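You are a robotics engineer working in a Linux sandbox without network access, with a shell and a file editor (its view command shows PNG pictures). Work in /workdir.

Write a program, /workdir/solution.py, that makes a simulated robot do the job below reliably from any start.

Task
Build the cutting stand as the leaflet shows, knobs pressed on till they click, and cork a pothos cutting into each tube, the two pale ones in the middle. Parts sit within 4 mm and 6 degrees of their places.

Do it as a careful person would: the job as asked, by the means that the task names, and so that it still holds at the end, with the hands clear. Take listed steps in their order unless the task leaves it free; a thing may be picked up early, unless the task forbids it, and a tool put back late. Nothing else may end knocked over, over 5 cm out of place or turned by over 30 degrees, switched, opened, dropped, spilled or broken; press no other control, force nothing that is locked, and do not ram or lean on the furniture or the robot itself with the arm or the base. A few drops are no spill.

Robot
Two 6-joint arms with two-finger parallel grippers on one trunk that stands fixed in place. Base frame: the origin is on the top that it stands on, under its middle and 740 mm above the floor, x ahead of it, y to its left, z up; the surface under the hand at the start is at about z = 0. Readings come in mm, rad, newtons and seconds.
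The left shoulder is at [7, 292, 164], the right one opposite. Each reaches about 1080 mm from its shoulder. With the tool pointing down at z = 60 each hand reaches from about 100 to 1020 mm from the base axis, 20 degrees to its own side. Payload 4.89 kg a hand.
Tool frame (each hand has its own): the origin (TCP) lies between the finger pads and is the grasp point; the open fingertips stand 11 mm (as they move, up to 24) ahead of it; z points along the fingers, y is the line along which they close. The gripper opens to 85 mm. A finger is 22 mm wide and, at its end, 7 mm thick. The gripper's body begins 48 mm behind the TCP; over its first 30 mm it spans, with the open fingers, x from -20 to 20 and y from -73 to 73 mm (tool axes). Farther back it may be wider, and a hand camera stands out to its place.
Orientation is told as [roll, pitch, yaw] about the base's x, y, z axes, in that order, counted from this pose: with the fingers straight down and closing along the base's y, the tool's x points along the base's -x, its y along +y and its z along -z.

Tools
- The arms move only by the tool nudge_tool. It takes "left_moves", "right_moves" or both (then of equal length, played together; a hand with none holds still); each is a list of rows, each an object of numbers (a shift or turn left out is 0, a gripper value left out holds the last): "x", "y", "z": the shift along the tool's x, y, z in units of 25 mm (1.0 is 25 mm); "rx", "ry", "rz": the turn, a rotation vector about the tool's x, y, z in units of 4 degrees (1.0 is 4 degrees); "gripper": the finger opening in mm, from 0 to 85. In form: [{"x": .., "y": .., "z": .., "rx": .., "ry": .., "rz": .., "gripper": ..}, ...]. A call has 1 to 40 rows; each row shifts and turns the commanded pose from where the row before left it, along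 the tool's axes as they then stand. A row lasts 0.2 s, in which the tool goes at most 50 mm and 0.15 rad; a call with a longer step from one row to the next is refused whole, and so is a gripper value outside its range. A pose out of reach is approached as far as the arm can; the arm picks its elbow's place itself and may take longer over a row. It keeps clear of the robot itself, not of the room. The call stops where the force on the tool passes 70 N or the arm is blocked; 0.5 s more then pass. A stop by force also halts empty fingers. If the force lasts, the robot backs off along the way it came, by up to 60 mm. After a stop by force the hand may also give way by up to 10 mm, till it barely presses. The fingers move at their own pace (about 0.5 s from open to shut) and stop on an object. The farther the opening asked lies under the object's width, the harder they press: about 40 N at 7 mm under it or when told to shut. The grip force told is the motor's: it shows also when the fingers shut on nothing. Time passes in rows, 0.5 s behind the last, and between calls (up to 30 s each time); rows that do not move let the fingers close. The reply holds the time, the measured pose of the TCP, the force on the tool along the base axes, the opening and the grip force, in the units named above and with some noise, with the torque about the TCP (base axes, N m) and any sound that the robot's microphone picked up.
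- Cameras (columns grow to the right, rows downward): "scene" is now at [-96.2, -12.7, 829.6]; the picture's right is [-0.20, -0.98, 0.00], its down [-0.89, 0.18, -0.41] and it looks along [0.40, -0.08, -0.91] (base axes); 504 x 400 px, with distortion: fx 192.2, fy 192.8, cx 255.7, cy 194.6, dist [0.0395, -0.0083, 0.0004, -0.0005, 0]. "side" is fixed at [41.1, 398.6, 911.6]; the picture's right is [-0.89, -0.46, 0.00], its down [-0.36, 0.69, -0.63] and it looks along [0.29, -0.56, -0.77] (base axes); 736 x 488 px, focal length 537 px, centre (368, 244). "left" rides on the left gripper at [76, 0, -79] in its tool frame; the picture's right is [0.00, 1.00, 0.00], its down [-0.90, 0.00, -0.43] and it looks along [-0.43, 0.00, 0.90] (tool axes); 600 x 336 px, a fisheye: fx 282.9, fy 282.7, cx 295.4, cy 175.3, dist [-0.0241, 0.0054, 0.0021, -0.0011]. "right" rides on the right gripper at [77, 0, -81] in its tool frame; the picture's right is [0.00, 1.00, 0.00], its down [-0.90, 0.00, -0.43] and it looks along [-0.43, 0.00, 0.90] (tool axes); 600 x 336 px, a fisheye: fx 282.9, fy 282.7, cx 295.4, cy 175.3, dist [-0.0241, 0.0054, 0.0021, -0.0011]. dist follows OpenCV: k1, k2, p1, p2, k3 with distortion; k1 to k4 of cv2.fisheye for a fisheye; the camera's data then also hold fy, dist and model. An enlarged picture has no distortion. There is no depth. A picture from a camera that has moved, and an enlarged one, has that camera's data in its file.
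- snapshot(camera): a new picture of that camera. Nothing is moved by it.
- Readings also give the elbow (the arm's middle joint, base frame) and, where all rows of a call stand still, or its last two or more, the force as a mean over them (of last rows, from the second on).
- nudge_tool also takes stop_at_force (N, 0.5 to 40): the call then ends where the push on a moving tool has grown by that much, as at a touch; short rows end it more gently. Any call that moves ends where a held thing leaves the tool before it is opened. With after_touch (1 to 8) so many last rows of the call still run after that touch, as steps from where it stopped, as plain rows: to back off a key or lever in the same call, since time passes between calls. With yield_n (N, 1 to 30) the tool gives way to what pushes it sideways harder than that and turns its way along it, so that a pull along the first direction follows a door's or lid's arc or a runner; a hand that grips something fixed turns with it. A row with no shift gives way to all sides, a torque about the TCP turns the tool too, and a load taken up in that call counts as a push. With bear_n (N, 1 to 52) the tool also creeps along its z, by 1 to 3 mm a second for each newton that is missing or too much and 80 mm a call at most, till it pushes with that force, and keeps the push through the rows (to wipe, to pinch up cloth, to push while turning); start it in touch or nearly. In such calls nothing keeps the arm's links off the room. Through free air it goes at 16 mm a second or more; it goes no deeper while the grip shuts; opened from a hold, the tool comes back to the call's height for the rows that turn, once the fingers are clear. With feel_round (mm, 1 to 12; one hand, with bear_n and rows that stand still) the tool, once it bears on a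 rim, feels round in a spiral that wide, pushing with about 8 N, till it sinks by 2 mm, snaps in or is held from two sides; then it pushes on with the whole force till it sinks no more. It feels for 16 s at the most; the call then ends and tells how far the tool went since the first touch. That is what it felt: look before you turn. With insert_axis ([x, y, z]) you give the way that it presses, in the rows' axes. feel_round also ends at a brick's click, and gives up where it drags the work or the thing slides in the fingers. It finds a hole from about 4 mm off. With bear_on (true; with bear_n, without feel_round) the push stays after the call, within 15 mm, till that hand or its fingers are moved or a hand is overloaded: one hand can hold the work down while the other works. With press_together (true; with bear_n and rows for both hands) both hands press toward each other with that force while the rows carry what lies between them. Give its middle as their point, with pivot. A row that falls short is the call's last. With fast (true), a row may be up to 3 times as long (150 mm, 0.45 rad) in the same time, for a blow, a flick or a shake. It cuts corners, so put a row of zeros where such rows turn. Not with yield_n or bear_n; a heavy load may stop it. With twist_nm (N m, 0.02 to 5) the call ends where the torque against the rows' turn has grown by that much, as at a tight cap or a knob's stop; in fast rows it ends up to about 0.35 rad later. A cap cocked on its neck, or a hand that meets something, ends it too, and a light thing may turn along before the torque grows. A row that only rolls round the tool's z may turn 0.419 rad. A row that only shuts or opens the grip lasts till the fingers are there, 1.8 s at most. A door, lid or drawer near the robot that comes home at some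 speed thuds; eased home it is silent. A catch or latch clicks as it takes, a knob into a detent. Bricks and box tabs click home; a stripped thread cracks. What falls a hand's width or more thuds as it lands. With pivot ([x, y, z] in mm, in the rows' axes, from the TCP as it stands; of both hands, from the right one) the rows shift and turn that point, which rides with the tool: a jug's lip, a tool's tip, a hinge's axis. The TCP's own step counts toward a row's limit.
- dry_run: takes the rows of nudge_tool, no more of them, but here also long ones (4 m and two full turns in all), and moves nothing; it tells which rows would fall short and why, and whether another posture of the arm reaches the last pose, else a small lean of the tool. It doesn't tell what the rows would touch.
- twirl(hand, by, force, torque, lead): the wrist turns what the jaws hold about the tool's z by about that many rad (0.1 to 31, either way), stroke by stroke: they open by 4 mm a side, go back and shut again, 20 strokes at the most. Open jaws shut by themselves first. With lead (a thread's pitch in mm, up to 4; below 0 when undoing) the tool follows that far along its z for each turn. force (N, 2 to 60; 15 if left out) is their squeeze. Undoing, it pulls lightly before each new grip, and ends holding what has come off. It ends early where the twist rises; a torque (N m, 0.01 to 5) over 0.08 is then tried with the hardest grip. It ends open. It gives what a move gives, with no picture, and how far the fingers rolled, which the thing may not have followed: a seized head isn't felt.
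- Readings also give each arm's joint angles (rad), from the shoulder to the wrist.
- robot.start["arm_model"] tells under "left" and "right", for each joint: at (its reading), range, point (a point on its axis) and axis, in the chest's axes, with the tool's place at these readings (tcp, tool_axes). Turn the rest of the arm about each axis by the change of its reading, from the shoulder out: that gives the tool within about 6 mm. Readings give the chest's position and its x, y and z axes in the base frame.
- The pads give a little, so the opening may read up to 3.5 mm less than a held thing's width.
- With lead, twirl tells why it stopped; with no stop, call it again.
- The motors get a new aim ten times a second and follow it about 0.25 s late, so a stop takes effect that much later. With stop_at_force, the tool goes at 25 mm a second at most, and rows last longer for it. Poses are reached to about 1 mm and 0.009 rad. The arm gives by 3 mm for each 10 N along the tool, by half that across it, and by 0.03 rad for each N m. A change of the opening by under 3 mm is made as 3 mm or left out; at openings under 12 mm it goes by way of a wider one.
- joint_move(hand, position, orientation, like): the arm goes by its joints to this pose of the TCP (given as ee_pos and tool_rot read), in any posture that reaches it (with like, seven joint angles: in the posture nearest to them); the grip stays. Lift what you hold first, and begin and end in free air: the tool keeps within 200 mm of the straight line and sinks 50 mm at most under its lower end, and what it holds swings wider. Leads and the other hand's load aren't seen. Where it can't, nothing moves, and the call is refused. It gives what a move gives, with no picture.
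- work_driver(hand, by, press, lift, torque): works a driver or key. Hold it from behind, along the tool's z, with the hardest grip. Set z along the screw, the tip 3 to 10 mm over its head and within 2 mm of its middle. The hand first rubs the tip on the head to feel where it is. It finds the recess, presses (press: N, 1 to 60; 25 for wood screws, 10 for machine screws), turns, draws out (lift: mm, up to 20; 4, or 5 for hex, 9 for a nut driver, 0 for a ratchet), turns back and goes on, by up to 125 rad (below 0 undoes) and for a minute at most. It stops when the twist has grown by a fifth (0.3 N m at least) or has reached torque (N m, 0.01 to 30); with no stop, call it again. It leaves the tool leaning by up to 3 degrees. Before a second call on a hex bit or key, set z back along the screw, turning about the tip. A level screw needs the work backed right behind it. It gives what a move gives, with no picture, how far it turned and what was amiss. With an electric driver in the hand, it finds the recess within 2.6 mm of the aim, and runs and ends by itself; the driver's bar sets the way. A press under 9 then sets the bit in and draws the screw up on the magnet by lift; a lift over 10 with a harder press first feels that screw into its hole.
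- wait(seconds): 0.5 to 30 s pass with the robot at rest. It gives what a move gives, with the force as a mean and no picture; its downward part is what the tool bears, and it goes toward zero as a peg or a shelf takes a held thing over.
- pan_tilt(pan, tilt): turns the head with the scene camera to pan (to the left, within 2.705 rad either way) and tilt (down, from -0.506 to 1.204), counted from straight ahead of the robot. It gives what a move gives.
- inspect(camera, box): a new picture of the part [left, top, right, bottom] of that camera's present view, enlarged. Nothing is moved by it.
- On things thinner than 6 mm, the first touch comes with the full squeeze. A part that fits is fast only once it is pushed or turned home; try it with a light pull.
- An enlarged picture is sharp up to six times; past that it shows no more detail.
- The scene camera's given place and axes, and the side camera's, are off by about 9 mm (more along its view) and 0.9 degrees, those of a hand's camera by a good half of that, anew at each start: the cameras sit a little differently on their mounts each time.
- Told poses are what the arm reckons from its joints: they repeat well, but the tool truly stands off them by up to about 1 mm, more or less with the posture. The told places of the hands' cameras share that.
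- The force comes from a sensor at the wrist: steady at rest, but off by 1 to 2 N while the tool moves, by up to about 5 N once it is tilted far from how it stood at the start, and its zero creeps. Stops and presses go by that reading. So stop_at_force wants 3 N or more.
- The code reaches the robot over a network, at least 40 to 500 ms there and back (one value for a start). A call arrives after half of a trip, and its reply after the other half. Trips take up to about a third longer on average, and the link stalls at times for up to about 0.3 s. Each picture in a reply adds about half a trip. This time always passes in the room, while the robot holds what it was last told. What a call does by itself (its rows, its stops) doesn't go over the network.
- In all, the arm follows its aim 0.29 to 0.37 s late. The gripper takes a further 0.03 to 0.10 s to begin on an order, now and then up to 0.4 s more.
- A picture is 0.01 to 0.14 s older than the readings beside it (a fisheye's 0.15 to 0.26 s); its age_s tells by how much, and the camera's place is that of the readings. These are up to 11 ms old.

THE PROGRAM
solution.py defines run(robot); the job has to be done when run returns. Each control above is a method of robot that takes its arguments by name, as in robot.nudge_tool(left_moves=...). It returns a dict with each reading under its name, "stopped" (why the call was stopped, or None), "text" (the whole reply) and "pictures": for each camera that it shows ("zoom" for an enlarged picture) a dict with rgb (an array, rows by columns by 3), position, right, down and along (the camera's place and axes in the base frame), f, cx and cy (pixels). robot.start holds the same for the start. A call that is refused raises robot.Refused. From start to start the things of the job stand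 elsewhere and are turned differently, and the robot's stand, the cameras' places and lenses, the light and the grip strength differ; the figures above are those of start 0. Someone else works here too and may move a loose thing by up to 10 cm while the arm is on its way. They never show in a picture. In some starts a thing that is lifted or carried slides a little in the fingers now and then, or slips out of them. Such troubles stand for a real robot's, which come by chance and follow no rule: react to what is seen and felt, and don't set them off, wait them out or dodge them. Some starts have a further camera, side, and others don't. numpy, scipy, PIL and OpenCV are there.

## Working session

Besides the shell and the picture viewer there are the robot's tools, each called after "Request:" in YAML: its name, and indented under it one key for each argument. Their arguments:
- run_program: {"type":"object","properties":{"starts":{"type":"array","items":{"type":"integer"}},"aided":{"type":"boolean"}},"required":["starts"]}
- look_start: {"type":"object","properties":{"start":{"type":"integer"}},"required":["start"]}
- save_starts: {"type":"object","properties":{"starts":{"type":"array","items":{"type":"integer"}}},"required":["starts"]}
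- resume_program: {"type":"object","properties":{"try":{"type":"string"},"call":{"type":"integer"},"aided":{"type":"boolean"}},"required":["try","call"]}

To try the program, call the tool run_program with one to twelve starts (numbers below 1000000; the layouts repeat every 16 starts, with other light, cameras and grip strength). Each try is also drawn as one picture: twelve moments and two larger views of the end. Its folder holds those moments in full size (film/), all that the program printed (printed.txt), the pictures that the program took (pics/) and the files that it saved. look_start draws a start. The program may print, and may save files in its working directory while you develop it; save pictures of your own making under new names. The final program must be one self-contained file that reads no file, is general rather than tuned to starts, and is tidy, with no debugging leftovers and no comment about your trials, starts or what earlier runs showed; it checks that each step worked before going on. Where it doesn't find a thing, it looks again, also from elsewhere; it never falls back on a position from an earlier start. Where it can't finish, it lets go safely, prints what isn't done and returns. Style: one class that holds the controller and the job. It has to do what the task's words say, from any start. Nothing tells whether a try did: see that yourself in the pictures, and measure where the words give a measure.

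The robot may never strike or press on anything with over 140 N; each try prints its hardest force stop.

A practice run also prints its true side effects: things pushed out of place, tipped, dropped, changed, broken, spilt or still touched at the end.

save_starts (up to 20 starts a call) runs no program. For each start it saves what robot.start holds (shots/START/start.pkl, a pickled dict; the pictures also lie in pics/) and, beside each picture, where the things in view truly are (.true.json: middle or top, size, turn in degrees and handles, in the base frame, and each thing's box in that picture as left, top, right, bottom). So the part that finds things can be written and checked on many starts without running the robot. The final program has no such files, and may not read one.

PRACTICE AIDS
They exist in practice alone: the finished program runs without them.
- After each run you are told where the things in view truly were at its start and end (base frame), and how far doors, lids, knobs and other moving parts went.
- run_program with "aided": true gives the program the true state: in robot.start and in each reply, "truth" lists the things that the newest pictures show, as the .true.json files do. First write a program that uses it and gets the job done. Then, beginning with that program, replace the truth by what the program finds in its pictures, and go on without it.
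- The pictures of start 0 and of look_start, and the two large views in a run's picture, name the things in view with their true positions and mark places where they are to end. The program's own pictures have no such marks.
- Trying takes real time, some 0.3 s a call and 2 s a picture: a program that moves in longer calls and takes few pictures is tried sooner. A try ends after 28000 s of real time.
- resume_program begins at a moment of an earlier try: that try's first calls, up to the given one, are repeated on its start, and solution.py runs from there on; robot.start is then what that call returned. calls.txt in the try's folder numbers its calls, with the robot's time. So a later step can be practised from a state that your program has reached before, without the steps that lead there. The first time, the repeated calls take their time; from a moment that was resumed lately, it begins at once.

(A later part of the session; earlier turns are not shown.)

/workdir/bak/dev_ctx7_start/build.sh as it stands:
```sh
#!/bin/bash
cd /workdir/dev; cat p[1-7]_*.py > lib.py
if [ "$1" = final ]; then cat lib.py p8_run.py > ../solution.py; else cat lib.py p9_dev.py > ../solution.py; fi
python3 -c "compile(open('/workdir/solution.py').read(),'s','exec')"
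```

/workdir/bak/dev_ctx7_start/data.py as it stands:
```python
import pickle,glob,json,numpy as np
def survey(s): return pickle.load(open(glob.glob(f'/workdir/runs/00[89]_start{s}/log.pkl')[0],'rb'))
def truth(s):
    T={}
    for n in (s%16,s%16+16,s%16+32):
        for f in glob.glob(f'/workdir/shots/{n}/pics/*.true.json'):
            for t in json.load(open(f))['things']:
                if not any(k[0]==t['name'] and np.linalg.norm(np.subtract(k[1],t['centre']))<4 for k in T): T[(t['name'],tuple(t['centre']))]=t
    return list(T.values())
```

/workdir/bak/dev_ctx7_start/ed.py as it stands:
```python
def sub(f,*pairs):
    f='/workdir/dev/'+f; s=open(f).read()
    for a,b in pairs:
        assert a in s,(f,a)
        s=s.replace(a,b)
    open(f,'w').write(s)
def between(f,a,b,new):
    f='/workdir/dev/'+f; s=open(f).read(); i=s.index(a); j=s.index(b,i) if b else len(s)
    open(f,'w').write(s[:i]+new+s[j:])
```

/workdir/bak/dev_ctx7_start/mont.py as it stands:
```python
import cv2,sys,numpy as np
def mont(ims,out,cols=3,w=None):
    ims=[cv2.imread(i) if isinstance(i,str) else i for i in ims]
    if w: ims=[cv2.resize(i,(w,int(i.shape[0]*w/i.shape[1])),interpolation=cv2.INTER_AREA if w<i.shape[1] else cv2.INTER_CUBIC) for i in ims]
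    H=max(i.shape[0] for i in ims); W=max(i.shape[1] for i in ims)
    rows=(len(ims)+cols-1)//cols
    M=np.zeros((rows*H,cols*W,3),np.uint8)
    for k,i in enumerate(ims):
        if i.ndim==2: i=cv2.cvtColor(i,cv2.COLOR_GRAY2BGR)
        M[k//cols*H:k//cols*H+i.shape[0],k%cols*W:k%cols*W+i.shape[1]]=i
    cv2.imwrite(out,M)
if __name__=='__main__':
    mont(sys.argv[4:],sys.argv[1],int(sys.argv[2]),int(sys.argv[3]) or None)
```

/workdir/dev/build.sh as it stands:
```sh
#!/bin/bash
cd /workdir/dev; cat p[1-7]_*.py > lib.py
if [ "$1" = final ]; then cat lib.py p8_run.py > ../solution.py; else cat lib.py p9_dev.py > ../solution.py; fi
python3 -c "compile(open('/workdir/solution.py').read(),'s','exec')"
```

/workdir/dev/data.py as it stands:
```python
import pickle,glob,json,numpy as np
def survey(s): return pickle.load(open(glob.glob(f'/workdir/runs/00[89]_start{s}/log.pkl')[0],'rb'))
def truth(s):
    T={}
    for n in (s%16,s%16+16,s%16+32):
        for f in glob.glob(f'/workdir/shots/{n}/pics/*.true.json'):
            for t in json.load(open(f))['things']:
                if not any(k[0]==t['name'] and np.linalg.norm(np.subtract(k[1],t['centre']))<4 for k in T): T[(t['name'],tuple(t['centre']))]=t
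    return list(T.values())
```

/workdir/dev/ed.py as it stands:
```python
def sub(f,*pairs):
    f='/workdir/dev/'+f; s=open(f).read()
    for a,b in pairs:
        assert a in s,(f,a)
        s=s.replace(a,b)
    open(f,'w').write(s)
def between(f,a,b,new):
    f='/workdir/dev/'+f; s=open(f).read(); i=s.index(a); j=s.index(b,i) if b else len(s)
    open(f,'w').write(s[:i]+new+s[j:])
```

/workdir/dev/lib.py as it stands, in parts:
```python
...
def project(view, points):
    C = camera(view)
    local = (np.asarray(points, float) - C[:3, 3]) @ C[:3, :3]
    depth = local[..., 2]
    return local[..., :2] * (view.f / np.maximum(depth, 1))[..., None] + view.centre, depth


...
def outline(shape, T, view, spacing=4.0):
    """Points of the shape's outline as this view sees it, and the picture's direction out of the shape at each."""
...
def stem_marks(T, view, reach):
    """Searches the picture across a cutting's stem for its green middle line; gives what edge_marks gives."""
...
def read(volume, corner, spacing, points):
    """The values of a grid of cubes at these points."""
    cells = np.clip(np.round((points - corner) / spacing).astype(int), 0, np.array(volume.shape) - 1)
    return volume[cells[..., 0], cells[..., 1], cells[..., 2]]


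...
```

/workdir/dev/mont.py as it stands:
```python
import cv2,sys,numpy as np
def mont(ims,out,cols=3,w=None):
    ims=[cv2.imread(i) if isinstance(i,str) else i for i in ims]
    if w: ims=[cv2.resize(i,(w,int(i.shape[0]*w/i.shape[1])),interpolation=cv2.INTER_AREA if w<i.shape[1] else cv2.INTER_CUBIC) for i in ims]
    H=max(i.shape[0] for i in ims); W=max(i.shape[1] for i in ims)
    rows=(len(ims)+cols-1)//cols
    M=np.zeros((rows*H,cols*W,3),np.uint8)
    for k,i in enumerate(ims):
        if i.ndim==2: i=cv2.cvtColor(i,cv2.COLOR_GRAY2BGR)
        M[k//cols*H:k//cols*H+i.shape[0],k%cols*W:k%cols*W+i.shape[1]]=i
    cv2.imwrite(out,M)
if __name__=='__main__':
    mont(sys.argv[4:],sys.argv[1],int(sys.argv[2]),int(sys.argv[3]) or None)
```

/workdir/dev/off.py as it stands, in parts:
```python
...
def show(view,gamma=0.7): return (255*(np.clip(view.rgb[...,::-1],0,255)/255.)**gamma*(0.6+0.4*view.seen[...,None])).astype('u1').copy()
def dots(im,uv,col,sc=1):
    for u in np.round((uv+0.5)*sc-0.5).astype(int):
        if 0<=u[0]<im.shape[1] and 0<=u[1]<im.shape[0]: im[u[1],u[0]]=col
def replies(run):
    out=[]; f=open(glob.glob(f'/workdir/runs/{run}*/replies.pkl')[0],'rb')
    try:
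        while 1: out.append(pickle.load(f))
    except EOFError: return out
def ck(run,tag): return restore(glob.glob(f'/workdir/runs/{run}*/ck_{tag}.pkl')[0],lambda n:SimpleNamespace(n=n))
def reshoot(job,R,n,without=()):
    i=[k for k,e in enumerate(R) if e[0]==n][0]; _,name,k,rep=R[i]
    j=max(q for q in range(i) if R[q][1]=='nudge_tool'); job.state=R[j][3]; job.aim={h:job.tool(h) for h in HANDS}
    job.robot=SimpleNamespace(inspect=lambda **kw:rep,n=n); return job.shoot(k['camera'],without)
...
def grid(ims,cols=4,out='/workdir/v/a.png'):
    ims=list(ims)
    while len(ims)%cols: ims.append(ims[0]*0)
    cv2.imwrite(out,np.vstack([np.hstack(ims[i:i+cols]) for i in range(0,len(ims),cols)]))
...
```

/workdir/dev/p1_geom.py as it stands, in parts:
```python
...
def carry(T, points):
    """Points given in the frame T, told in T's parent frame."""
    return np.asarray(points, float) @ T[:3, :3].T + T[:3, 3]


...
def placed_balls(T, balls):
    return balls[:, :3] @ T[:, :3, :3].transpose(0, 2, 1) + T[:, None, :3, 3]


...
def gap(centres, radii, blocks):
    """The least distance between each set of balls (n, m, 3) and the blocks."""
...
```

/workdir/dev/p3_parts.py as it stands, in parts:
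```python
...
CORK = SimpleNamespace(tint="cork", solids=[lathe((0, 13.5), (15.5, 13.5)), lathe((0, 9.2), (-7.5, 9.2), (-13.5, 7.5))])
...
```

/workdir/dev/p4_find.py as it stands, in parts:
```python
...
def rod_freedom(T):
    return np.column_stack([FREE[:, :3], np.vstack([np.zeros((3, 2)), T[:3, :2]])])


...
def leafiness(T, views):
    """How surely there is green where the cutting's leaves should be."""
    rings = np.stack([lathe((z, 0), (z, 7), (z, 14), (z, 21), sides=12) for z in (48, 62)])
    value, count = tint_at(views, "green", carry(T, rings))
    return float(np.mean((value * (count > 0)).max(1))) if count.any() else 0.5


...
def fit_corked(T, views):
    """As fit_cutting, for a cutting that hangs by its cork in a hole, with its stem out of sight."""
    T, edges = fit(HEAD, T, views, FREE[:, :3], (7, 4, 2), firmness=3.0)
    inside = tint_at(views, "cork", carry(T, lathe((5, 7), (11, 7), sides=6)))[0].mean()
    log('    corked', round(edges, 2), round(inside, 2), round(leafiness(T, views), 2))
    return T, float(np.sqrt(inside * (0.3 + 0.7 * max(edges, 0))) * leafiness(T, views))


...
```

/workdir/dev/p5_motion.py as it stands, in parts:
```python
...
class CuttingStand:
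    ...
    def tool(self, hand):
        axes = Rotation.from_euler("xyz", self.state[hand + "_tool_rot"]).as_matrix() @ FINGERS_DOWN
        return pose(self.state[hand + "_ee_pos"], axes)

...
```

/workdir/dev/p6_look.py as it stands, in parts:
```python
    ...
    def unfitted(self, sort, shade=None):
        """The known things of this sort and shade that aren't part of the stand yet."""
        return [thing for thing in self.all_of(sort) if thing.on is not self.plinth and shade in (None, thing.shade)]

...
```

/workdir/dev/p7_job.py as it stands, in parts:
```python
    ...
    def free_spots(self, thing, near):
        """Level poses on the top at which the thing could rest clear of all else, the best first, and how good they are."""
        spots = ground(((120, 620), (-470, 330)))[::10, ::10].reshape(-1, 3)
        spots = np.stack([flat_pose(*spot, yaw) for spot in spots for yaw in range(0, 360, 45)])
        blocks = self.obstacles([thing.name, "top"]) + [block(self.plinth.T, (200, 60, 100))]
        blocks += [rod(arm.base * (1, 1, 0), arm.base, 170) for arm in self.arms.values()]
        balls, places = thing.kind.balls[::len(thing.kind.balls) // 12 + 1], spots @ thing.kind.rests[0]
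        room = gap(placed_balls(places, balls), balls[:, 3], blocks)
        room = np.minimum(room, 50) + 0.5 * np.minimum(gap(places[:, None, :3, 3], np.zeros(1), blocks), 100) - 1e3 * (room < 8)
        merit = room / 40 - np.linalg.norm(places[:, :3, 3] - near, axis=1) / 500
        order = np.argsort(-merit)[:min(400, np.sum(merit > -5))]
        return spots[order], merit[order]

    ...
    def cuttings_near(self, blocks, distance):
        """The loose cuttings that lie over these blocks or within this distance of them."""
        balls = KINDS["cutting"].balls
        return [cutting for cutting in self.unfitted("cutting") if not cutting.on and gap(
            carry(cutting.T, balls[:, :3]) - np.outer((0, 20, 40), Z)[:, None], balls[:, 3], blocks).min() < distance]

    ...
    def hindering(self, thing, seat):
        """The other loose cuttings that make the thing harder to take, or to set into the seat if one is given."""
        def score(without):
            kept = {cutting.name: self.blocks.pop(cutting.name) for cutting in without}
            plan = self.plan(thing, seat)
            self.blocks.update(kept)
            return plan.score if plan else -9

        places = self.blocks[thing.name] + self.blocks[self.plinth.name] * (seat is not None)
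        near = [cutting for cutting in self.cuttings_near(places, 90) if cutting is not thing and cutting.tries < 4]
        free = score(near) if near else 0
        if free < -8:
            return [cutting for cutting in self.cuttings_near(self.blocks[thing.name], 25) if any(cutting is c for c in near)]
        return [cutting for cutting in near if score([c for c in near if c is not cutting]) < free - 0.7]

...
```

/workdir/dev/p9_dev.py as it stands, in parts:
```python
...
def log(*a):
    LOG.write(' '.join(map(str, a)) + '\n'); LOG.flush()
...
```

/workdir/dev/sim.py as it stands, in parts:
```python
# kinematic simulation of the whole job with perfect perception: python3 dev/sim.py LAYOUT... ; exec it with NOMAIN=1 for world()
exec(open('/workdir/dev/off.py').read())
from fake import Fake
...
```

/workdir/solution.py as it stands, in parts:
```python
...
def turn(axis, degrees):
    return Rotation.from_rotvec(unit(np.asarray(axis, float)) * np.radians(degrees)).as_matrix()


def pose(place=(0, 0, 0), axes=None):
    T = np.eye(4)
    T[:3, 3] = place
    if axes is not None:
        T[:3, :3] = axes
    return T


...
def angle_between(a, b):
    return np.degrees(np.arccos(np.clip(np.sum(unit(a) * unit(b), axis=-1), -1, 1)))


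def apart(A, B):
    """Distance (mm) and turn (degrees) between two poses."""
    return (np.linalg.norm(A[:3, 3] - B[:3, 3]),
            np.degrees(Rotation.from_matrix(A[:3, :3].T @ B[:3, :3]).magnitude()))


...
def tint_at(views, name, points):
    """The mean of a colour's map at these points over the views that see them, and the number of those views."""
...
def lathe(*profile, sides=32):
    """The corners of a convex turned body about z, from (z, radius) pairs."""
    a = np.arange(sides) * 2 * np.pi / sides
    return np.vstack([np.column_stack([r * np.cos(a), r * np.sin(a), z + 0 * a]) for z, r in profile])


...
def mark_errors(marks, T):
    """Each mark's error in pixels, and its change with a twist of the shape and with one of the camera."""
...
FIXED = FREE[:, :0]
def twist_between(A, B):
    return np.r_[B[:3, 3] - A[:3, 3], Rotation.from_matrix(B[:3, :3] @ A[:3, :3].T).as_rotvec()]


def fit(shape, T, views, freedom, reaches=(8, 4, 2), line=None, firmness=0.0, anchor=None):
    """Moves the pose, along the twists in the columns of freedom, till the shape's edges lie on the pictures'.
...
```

```bash
cd /workdir && cat > /tmp/e5.py <<'E'
exec(open('/workdir/dev/ed.py').read())
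sub('p7_job.py',
 ('''        merit = room / 40 - np.linalg.norm(places[:, :3, 3] - near, axis=1) / 500
''','''        waiting = [b for sort in ("upright", "rail", "knob", "cutting") for part in self.unfitted(sort) for b in self.blocks[part.name]]
        merit = room / 40 + np.minimum(gap(placed_balls(places, balls), balls[:, 3], waiting), 60) / 15
        merit -= np.linalg.norm(places[:, :3, 3] - near, axis=1) / 500
'''),
 ('''[cutting for cutting in self.cuttings_near(self.blocks[thing.name], 25) if any(cutting is c for c in near)]''',
  '''[cutting for cutting in self.cuttings_near(self.blocks[thing.name], 20) if cutting is not thing and cutting.tries < 4]'''))
E
python3 /tmp/e5.py; grep -h -E 'HOLD|see hold' runs/027*/log.txt runs/031_start{0,2}/log.txt | grep -v -E 'upright|rail|knob|tube' | cut -c1-150 | sed -E 's/\[-?0\.[0-9]+, .*//' 
```

```text
  HOLD0 cutting 13 65 
  HOLD0 cutting 12 201 
  HOLD0 cutting 12 324 
  HOLD cutting 12 327 
  see hold 3 0.29 [ 0.2 -0.6  1.5  0.1 -0.2 -0.2] [(0.29, 0), (0.21, 3), (0.23, 2), (0.18, 10), (0.08, 24), (0.03, 38), (0.0, 38)]
  HOLD0 cutting 13 353 
  HOLD cutting 13 357 
  see hold 3 0.5 [ 3.  -0.3 -0.  -0.7 -2.4  2. ] [(0.41, 1), (0.5, 3), (0.4, 3), (0.2, 21), (0.29, 25), (0.09, 38), (0.26, 37)]
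  HOLD0 cutting 11 386 
  HOLD cutting 11 389 
  see hold 3 0.56 [-0.3  0.1  0.1 -0.1  1.2  0.6] [(0.56, 1), (0.49, 6), (0.54, 4), (0.1, 24), (0.31, 24), (0.04, 38), (0.32, 38)]
  HOLD0 cutting 14 418 
  HOLD0 cutting 14 439 
  HOLD cutting 14 442 
  see hold 3 0.42 [ 0.3 -0.3  1.8 -0.2  0.9  0.4] [(0.32, 1), (0.33, 2), (0.42, 1), (0.34, 4), (0.32, 4), (0.03, 38), (0.14, 38)]
  HOLD0 cutting 13 89 
  HOLD0 cutting 12 337 
  HOLD cutting 12 340 
  see hold 3 0.57 [-3.   0.1  2.6  0.2  5.  -2. ] [(0.49, 0), (0.47, 3), (0.51, 3), (0.31, 14), (0.57, 5), (0.18, 39), (0.22, 38)]
  HOLD cutting 12 356 
  see hold 3 0.01 [ 0. -0.  0. -0. -0. -0.] [(0.01, 0), (0.03, 12), (0.03, 12), (0.02, 24), (0.02, 25), (0.03, 38), (0.0, 39)]
  HOLD cutting 12 372 
  see hold 3 0.0 [-5.7  4.4 -3.1 -0.1 -0.1  0.3] [(0.0, 0), (0.0, 14), (0.0, 12), (0.0, 27), (0.02, 24), (0.02, 38), (0.06, 39)]
  HOLD0 cutting 14 413 
  HOLD0 cutting 14 434 
  HOLD cutting 14 438 
  see hold 3 0.32 [ 1.2  0.1 -0.7 -0.3 -1.8  0.4] [(0.31, 0), (0.32, 2), (0.19, 3), (0.27, 5), (0.05, 24), (0.05, 38), (0.06, 38)]
  HOLD cutting 14 454 
  see hold 3 0.23 [-0.6  1.3  1.2  0.2  6.1 -1.3] [(0.14, 3), (0.0, 5), (0.23, 6), (0.0, 13), (0.19, 11), (0.03, 37), (0.0, 38)]
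  HOLD cutting 14 461 
  see hold 3 0.26 [-5.4 -0.9 -3.9 -0.  -4.4  0.7] [(0.08, 1), (0.26, 4), (0.14, 3), (0.26, 6), (0.08, 24), (0.04, 39), (0.13, 38)]
  HOLD cutting 14 468 
  see hold 3 0.25 [-1.   0.5  4.2  0.1  4.9 -0.8] [(0.22, 1), (0.17, 3), (0.25, 5), (0.21, 14), (0.09, 24), (0.04, 38), (0.08, 38)]
  HOLD0 cutting 14 501 
  HOLD cutting 14 504 
  see hold 3 0.31 [-0.8  0.9  1.6  0.2  2.3 -0.4] [(0.29, 1), (0.2, 4), (0.31, 2), (0.15, 9), (0.0, 24), (0.0, 38), (0.0, 38)]
  HOLD cutting 14 521 
  see hold 3 0.37 [-5.8 -1.3 -5.3 -1.3 -2.   2.4] [(0.26, 2), (0.37, 3), (0.25, 5), (0.21, 14), (0.27, 9), (0.03, 38), (0.2, 38)]
  HOLD cutting 14 528 
  see hold 3 0.53 [ 0.1  1.  -0.2 -0.4 -0.  -0.7] [(0.51, 2), (0.53, 1), (0.35, 6), (0.36, 3), (0.22, 24), (0.05, 37), (0.25, 38)]
  HOLD cutting 14 545 
  see hold 3 0.16 [ 1.3  0.5 -2.3  2.7 -5.7 -4.5] [(0.0, 2), (0.0, 2), (0.0, 5), (0.16, 8), (0.0, 24), (0.02, 38), (0.08, 38)]
  HOLD0 cutting 14 579 
  HOLD cutting 14 582 
  see hold 3 0.41 [-0.1  0.6  0.5  0.  -0.2 -0.1] [(0.41, 0), (0.39, 2), (0.4, 2), (0.41, 6), (0.18, 26), (0.05, 38), (0.0, 38)]
  HOLD0 cutting 15 65 
  HOLD0 cutting 15 262 
  HOLD cutting 15 265 
  see hold 3 0.42 [ 1.6  1.5 -0.2  2.  -4.2 -3.5] [(0.39, 0), (0.42, 6), (0.35, 4), (0.27, 14), (0.17, 24), (0.12, 29), (0.11, 38)]
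  HOLD cutting 15 272 
  see hold 3 0.48 [-1.2  0.5  1.8 -1.4  5.3  2.7] [(0.44, 2), (0.34, 6), (0.48, 6), (0.27, 13), (0.14, 24), (0.05, 37), (0.14, 38)]
  HOLD cutting 15 279 
  see hold 3 0.51 [ 1.3 -0.1 -1.5  1.9 -5.8 -3.5] [(0.4, 0), (0.51, 7), (0.36, 4), (0.28, 16), (0.17, 24), (0.08, 37), (0.14, 38)]
  HOLD cutting 15 286 
  see hold 3 0.47 [-1.2  0.4  1.7 -1.7  5.6  3.1] [(0.36, 1), (0.32, 7), (0.47, 7), (0.26, 13), (0.13, 24), (0.06, 38), (0.13, 38)]
  HOLD cutting 15 293 
  see hold 3 0.48 [ 1.1 -0.5 -1.8  1.9 -6.1 -3.5] [(0.4, 0), (0.48, 7), (0.42, 3), (0.23, 17), (0.17, 24), (0.19, 24), (0.16, 38)]
  HOLD cutting 15 300 
  see hold 3 0.44 [-0.8  0.1  1.3 -2.2  6.1  3.9] [(0.41, 1), (0.28, 7), (0.44, 8), (0.25, 14), (0.15, 25), (0.06, 38), (0.14, 38)]
  HOLD cutting 15 307 
  see hold 3 0.47 [ 1.  -0.1 -1.5  2.  -5.7 -3.5] [(0.41, 0), (0.47, 7), (0.41, 4), (0.28, 15), (0.19, 24), (0.07, 38), (0.13, 38)]
  HOLD0 cutting 15 333 
  HOLD cutting 15 336 
  see hold 3 0.52 [ 1.   0.7 -0.4  0.2 -1.7 -0.3] [(0.46, 0), (0.52, 2), (0.47, 3), (0.32, 14), (0.19, 24), (0.09, 35), (0.19, 38)]
  HOLD0 cutting 14 361 
  HOLD cutting 14 364 
  see hold 3 0.63 [ 2.4  0.8 -0.7  0.1 -2.6 -0.8] [(0.53, 1), (0.63, 3), (0.5, 3), (0.47, 12), (0.3, 24), (0.09, 37), (0.39, 38)]
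  HOLD0 cutting 13 396 
  HOLD0 cutting 12 416 
  HOLD cutting 12 419 
  see hold 3 0.72 [ 0.2  0.3  0.6 -0.1  0.9  0.2] [(0.72, 1), (0.46, 7), (0.44, 7), (0.3, 15), (0.46, 28), (0.08, 38), (0.47, 38)]
  HOLD0 cutting 13 444 
  HOLD cutting 13 447 
  see hold 3 0.36 [-0.6 -0.4  1.8 -0.1  2.1 -0.1] [(0.32, 1), (0.28, 2), (0.36, 2), (0.3, 7), (0.06, 24), (0.07, 40), (0.0, 38)]
```

```bash
cd /workdir && cat > dev/hold.py <<'E'
exec(open('/workdir/dev/off.py').read())
import re
def cases(runs=('027','031_start0','031_start2')):
    for run in runs:
        R=replies(run); job=ck(run,'s9'); job.blocks={k:v for k,v in job.blocks.items() if not k.startswith('cutting')}; first=None
        for l in open(glob.glob(f'/workdir/runs/{run}*/log.txt')[0]):
            m=re.match(r'  HOLD(0?) cutting \d+ (\d+) (.*)',l)
            if not m: continue
            n=int(m[2]); held=np.vstack([np.reshape(eval(m[3]),(3,4)),[0,0,0,1]])
            if m[1]: first,n0=held,n; continue
            hand=[e for e in R if e[0]==n][0][2]['camera']; own=reshoot(job,R,n); tool=job.tool(hand)
            ns=[e[0] for e in R if e[1]=='inspect' and n<e[0]<n+8 and e[2]['camera']!=hand][:2]
            if len(ns)<2: continue
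            yield SimpleNamespace(run=run,n=n,n0=n0,R=R,job=job,hand=hand,tool=tool,held=first,views=[own]+[reshoot(job,R,k) for k in ns])
E
cat > /tmp/t.py <<'E'
exec(open('/workdir/dev/hold.py').read())
ims=[]
for c in cases():
    if (c.run[-1],c.n) not in (('2',265),('0',340),('7',357),('0',438),('2',447)): continue
    T=c.tool@c.held
    for v in c.views:
        im=show(v); m=stem_marks(T,v,8); dots(im,project(v,outline(CORK,T,v,3)[0])[0],(255,255,0))
        for u,w in zip(m.found,m.weight): cv2.circle(im,tuple(np.round(u).astype(int)),2,(0,0,255) if w>0.3 else (255,0,0),-1)
        dots(im,project(v,carry(T,np.outer(np.arange(-88,0,2),Z)))[0],(255,255,255)); ims.append(im[60:540,60:540] if v is not c.views[0] else im[:480,60:540])
grid(ims[:12],3)
E
python3 /tmp/t.py; cat /tmp/simall.txt
```

```text
(no output)
```

View /workdir/v/a.png

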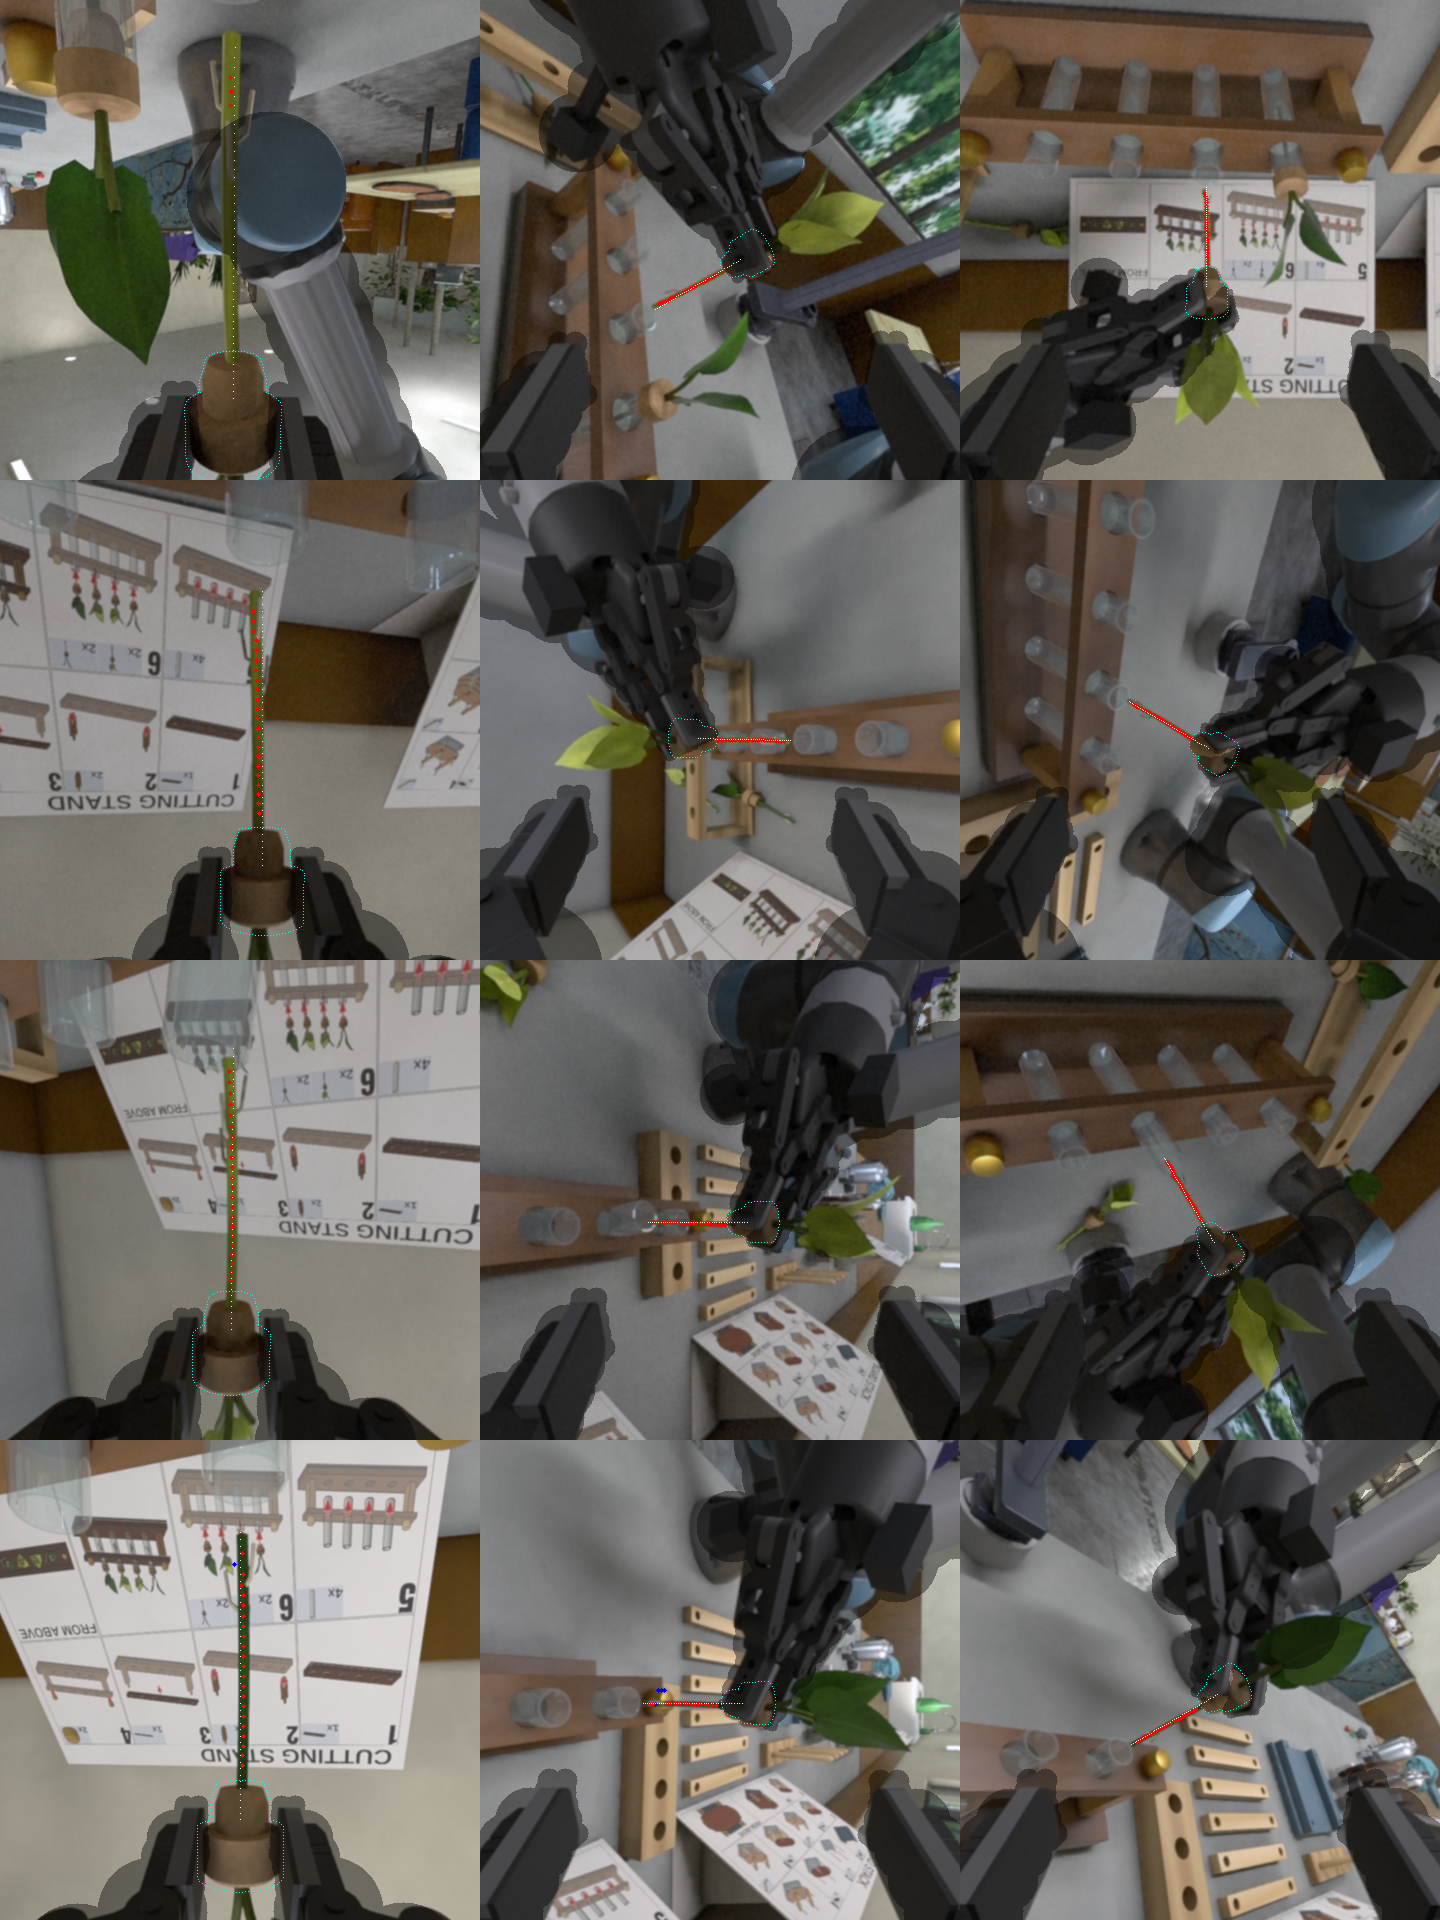

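```bash
cd /workdir && cat > /tmp/e6.py <<'E'
exec(open('/workdir/dev/ed.py').read())
between('p4_find.py','def fit_cutting(T','def fit_corked(','''def stem_share(T, views):
    """How much of the stem's line is green in these views."""
    stem = [stem_marks(T, view, 1) for view in views]
    error, weight = np.concatenate([mark_errors(m, T)[0] for m in stem]), np.concatenate([m.weight for m in stem])
    return float((np.sum(weight * (np.abs(error) < 6)) + 1) / (len(weight) + 3))


def fit_cutting(T, views, firmness=0.0):
    """The pose that lays the cork's outline and the stem on the views, and how well all agrees, from 0 to 1."""
    anchor = T
    for reach in (8, 5, 3, 2):
        T, _ = fit(CORK, T, views, rod_freedom(T), [reach], stem_marks, firmness, anchor)
    inside = tint_at(views, "cork", carry(T, lathe((-6, 5), (4, 9), (12, 9), sides=6)))[0].mean()
    edges = max(fit(CORK, T, views, FIXED, [2])[1], 0)
    return T, float(np.sqrt(stem_share(T, views) * inside * (0.4 + 0.6 * edges) * min(1, 0.1 + 1.2 * leafiness(T, views))))


def fit_stem(T, views):
    """As fit_cutting, by the stem alone, for a cutting whose cork the fingers hide; every view that shows it must agree."""
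    T, _ = fit(None, T, views, np.kron(np.eye(2), T[:3, :2]), (14, 10, 6, 4, 2), stem_marks, 3.0)
    shares = sorted(stem_share(T, [view]) for view in views)
    return T, float(np.mean(shares) * shares[len(shares) > 2])


''')
E
python3 /tmp/e6.py; cp solution.py /tmp/sol_prev.py; dev/build.sh; cat > /tmp/t.py <<'E'
exec(open('/workdir/dev/hold.py').read())
for c in cases():
    T0=c.tool@c.held; middle=carry(T0,8*Z); fits=[]
    for d in (0,-14,14,-28,28,-44,44,-60,60,-78,78):
        fits.append(fit_stem(pose(middle,turn(c.tool[:3,1],d))@pose(-middle)@T0,c.views))
    T,s=max(fits,key=lambda f:f[1]-apart(f[0],T0)[1]/300)
    t=min(tr(c.R,c.n,'pothos') or tr(c.R,c.n+2,'pothos'),key=lambda t:np.linalg.norm(t[0]-T[:3,3]))
    print(c.run[-1],c.n,'%.2f'%s,np.round(twist_between(c.held,np.linalg.inv(c.tool)@T)*(1,1,1,57,57,57),1),'tilt %.1f true %s'%(angle_between(T[:3,2],Z),t[2]),np.round(t[0]-T[:3,3]),' '.join('%.1f/%d'%(s,apart(F,T0)[1]) for F,s in fits))
E
python3 /tmp/t.py; cat /tmp/simall.txt
```

```text
7 327 0.85 [-0.2  0.4  0.5 -0.  -0.6  0.1] tilt 0.8 true 0 [-0. -1.  5.] 0.8/0 0.3/9 0.5/7 0.0/27 0.0/27 0.0/44 0.0/43 0.0/60 0.0/59 0.0/77 0.0/77
7 357 0.82 [-0.1 -0.6  0.4  0.   0.8 -0.2] tilt 0.5 true 2 [ 1.  6. -2.] 0.8/0 0.3/7 0.8/5 0.1/20 0.1/27 0.0/44 0.0/43 0.1/60 0.0/59 0.0/78 0.1/77
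7 389 0.61 [ 0.1 -0.5 -0.3  0.   1.2 -0.1] tilt 1.5 true 3 [1. 6. 1.] 0.6/1 0.3/7 0.6/7 0.0/27 0.1/27 0.0/43 0.1/43 0.0/59 0.1/59 0.0/77 0.1/77
7 442 0.74 [-0.2  0.1  0.2  0.  -0.5 -0. ] tilt 0.6 true 0 [-0.  0.  4.] 0.7/0 0.7/4 0.7/5 0.0/27 0.0/27 0.0/43 0.0/43 0.0/57 0.0/59 0.0/77 0.0/77
0 340 0.85 [-0.2 -0.6  0.5  0.3  0.  -0.8] tilt 1.1 true 1 [-5.  0. -0.] 0.8/0 0.3/9 0.5/7 0.0/27 0.0/27 0.1/43 0.0/43 0.0/59 0.0/59 0.0/77 0.1/77
0 356 0.72 [-2.2  0.4 -9.3  0.1 62.8  0.6] tilt 58.4 true 60 [ 5. -4. -0.] 0.0/0 0.0/13 0.0/13 0.0/27 0.0/27 0.0/43 0.0/46 0.0/60 0.7/63 0.0/77 0.1/77
0 372 0.00 [-0. -0. -0.  0. -0. -0.] tilt 5.6 true 83 [  6. -12.  15.] 0.0/0 0.0/13 0.0/13 0.0/27 0.0/27 0.0/43 0.0/45 0.0/59 0.0/59 0.0/77 0.1/77
0 438 0.84 [-0.1  0.1  0.4  0.   0.1 -0.2] tilt 0.4 true 1 [3. 4. 2.] 0.8/0 0.2/11 0.7/6 0.0/27 0.0/27 0.0/43 0.0/43 0.0/59 0.0/59 0.0/77 0.1/77
0 454 0.66 [ 0.2  0.8 -1.1  0.   1.8 -0.1] tilt 3.8 true 5 [-0. -5. 10.] 0.7/1 0.2/8 0.6/8 0.0/27 0.0/27 0.0/43 0.0/43 0.0/59 0.0/59 0.0/77 0.1/77
0 461 0.72 [ 0.2  0.5 -0.7  0.1  1.6 -0.3] tilt 2.7 true 1 [ 4.  4. 11.] 0.7/1 0.0/14 0.7/8 0.0/27 0.0/27 0.0/43 0.0/43 0.0/59 0.0/59 0.0/77 0.1/77
0 468 0.72 [ 0.1  0.5 -0.6  0.   1.7 -0.2] tilt 1.6 true 3 [ 4.  5. 10.] 0.7/1 0.0/13 0.7/8 0.0/27 0.0/27 0.0/43 0.0/43 0.0/59 0.0/59 0.0/77 0.1/77
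0 504 0.85 [-0.2  0.7  0.4 -0.3  0.1  0.6] tilt 0.8 true 1 [-1. -5.  1.] 0.8/0 0.2/10 0.4/8 0.0/28 0.0/28 0.0/44 0.0/44 0.0/60 0.0/60 0.0/77 0.1/77
0 521 0.76 [ 0.1  0.6 -0.3 -0.1  1.5  0.1] tilt 1.2 true 1 [-2. -5.  9.] 0.8/1 0.0/13 0.7/8 0.0/27 0.0/27 0.0/44 0.0/43 0.0/60 0.0/60 0.0/77 0.1/77
0 528 0.77 [ 0.   0.8 -0.1 -0.   1.   0. ] tilt 2.3 true 4 [-2. -6.  9.] 0.8/1 0.0/13 0.8/6 0.0/27 0.0/27 0.0/43 0.0/43 0.0/60 0.1/60 0.0/77 0.1/77
0 545 0.74 [-0.2  0.5  0.3  0.3  1.  -0.6] tilt 2.4 true 3 [3. 5. 9.] 0.7/1 0.0/13 0.7/7 0.0/27 0.0/28 0.0/43 0.0/43 0.0/59 0.0/59 0.0/77 0.0/77
0 582 0.85 [-0.2  0.8  0.3 -0.2 -0.2  0.4] tilt 0.7 true 0 [-1. -5.  1.] 0.8/0 0.2/10 0.6/6 0.0/27 0.0/27 0.0/43 0.0/43 0.0/59 0.0/59 0.0/77 0.0/77
2 265 0.75 [-0.2  0.8  0.6 -0.   0.2  0.1] tilt 0.2 true 1 [ 0. -1.  5.] 0.8/0 0.2/11 0.5/8 0.0/28 0.0/28 0.0/44 0.0/43 0.0/60 0.0/59 0.0/78 0.1/77
2 272 0.75 [-0.3  0.9  0.6 -0.   0.1  0. ] tilt 6.3 true 7 [ 1. -2.  4.] 0.8/0 0.2/11 0.7/7 0.0/28 0.0/27 0.0/44 0.0/43 0.0/60 0.0/59 0.0/78 0.1/77
2 279 0.79 [-0.2  0.6  0.5 -0.   0.1  0.1] tilt 1.7 true 1 [ 1. -1.  5.] 0.8/0 0.2/11 0.7/7 0.0/28 0.0/28 0.0/44 0.0/43 0.0/60 0.0/59 0.0/78 0.1/77
2 286 0.78 [-0.3  0.7  0.7  0.  -0.  -0. ] tilt 6.9 true 8 [ 1. -1.  5.] 0.8/0 0.1/12 0.5/7 0.0/28 0.0/27 0.0/44 0.0/43 0.0/60 0.0/59 0.0/78 0.1/77
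2 293 0.79 [-0.2  0.8  0.5 -0.   0.2  0. ] tilt 2.0 true 2 [ 1. -1.  5.] 0.8/0 0.2/11 0.7/7 0.0/28 0.0/27 0.0/44 0.0/43 0.0/60 0.0/59 0.0/78 0.1/77
2 300 0.73 [-0.2  0.8  0.5 -0.   0.2  0. ] tilt 7.7 true 8 [ 1. -2.  5.] 0.7/0 0.2/11 0.5/8 0.0/28 0.0/27 0.0/44 0.0/43 0.0/60 0.0/59 0.0/78 0.1/77
2 307 0.77 [-0.2  0.6  0.5 -0.   0.2  0.1] tilt 1.5 true 1 [-0. -1.  5.] 0.8/0 0.2/11 0.7/7 0.0/28 0.0/27 0.0/44 0.0/43 0.0/60 0.0/59 0.0/78 0.1/77
2 336 0.85 [-0.1  0.1  0.2  0.1 -0.4 -0.2] tilt 0.3 true 0 [ 1. -1.  5.] 0.8/0 0.4/9 0.4/8 0.0/27 0.0/28 0.0/44 0.0/43 0.0/60 0.0/59 0.0/77 0.1/77
2 364 0.84 [-0.1 -0.1  0.5  0.1 -0.6 -0.2] tilt 0.6 true 1 [-5. -3.  1.] 0.8/0 0.8/6 0.7/6 0.0/28 0.0/28 0.0/44 0.1/44 0.0/60 0.1/59 0.0/78 0.1/77
2 419 0.72 [-0.2 -0.5  0.4  0.2 -0.2 -0.4] tilt 0.3 true 1 [ 4. -4.  1.] 0.7/0 0.0/14 0.1/13 0.0/28 0.5/27 0.0/44 0.1/44 0.0/60 0.2/60 0.0/77 0.1/77
2 447 0.71 [-0.1 -0.1  0.2  0.3 -0.4 -0.5] tilt 0.4 true 0 [-0.  1.  6.] 0.7/0 0.7/4 0.4/6 0.0/33 0.0/28 0.0/43 0.0/44 0.0/59 0.0/60 0.0/78 0.1/77
6 170s aside 3 rake 0 shove 0 noway 0 notbrought 0 noput 0 | 
0 186s aside 4 rake 1 shove 1 noway 0 notbrought 0 noput 0 | 
```

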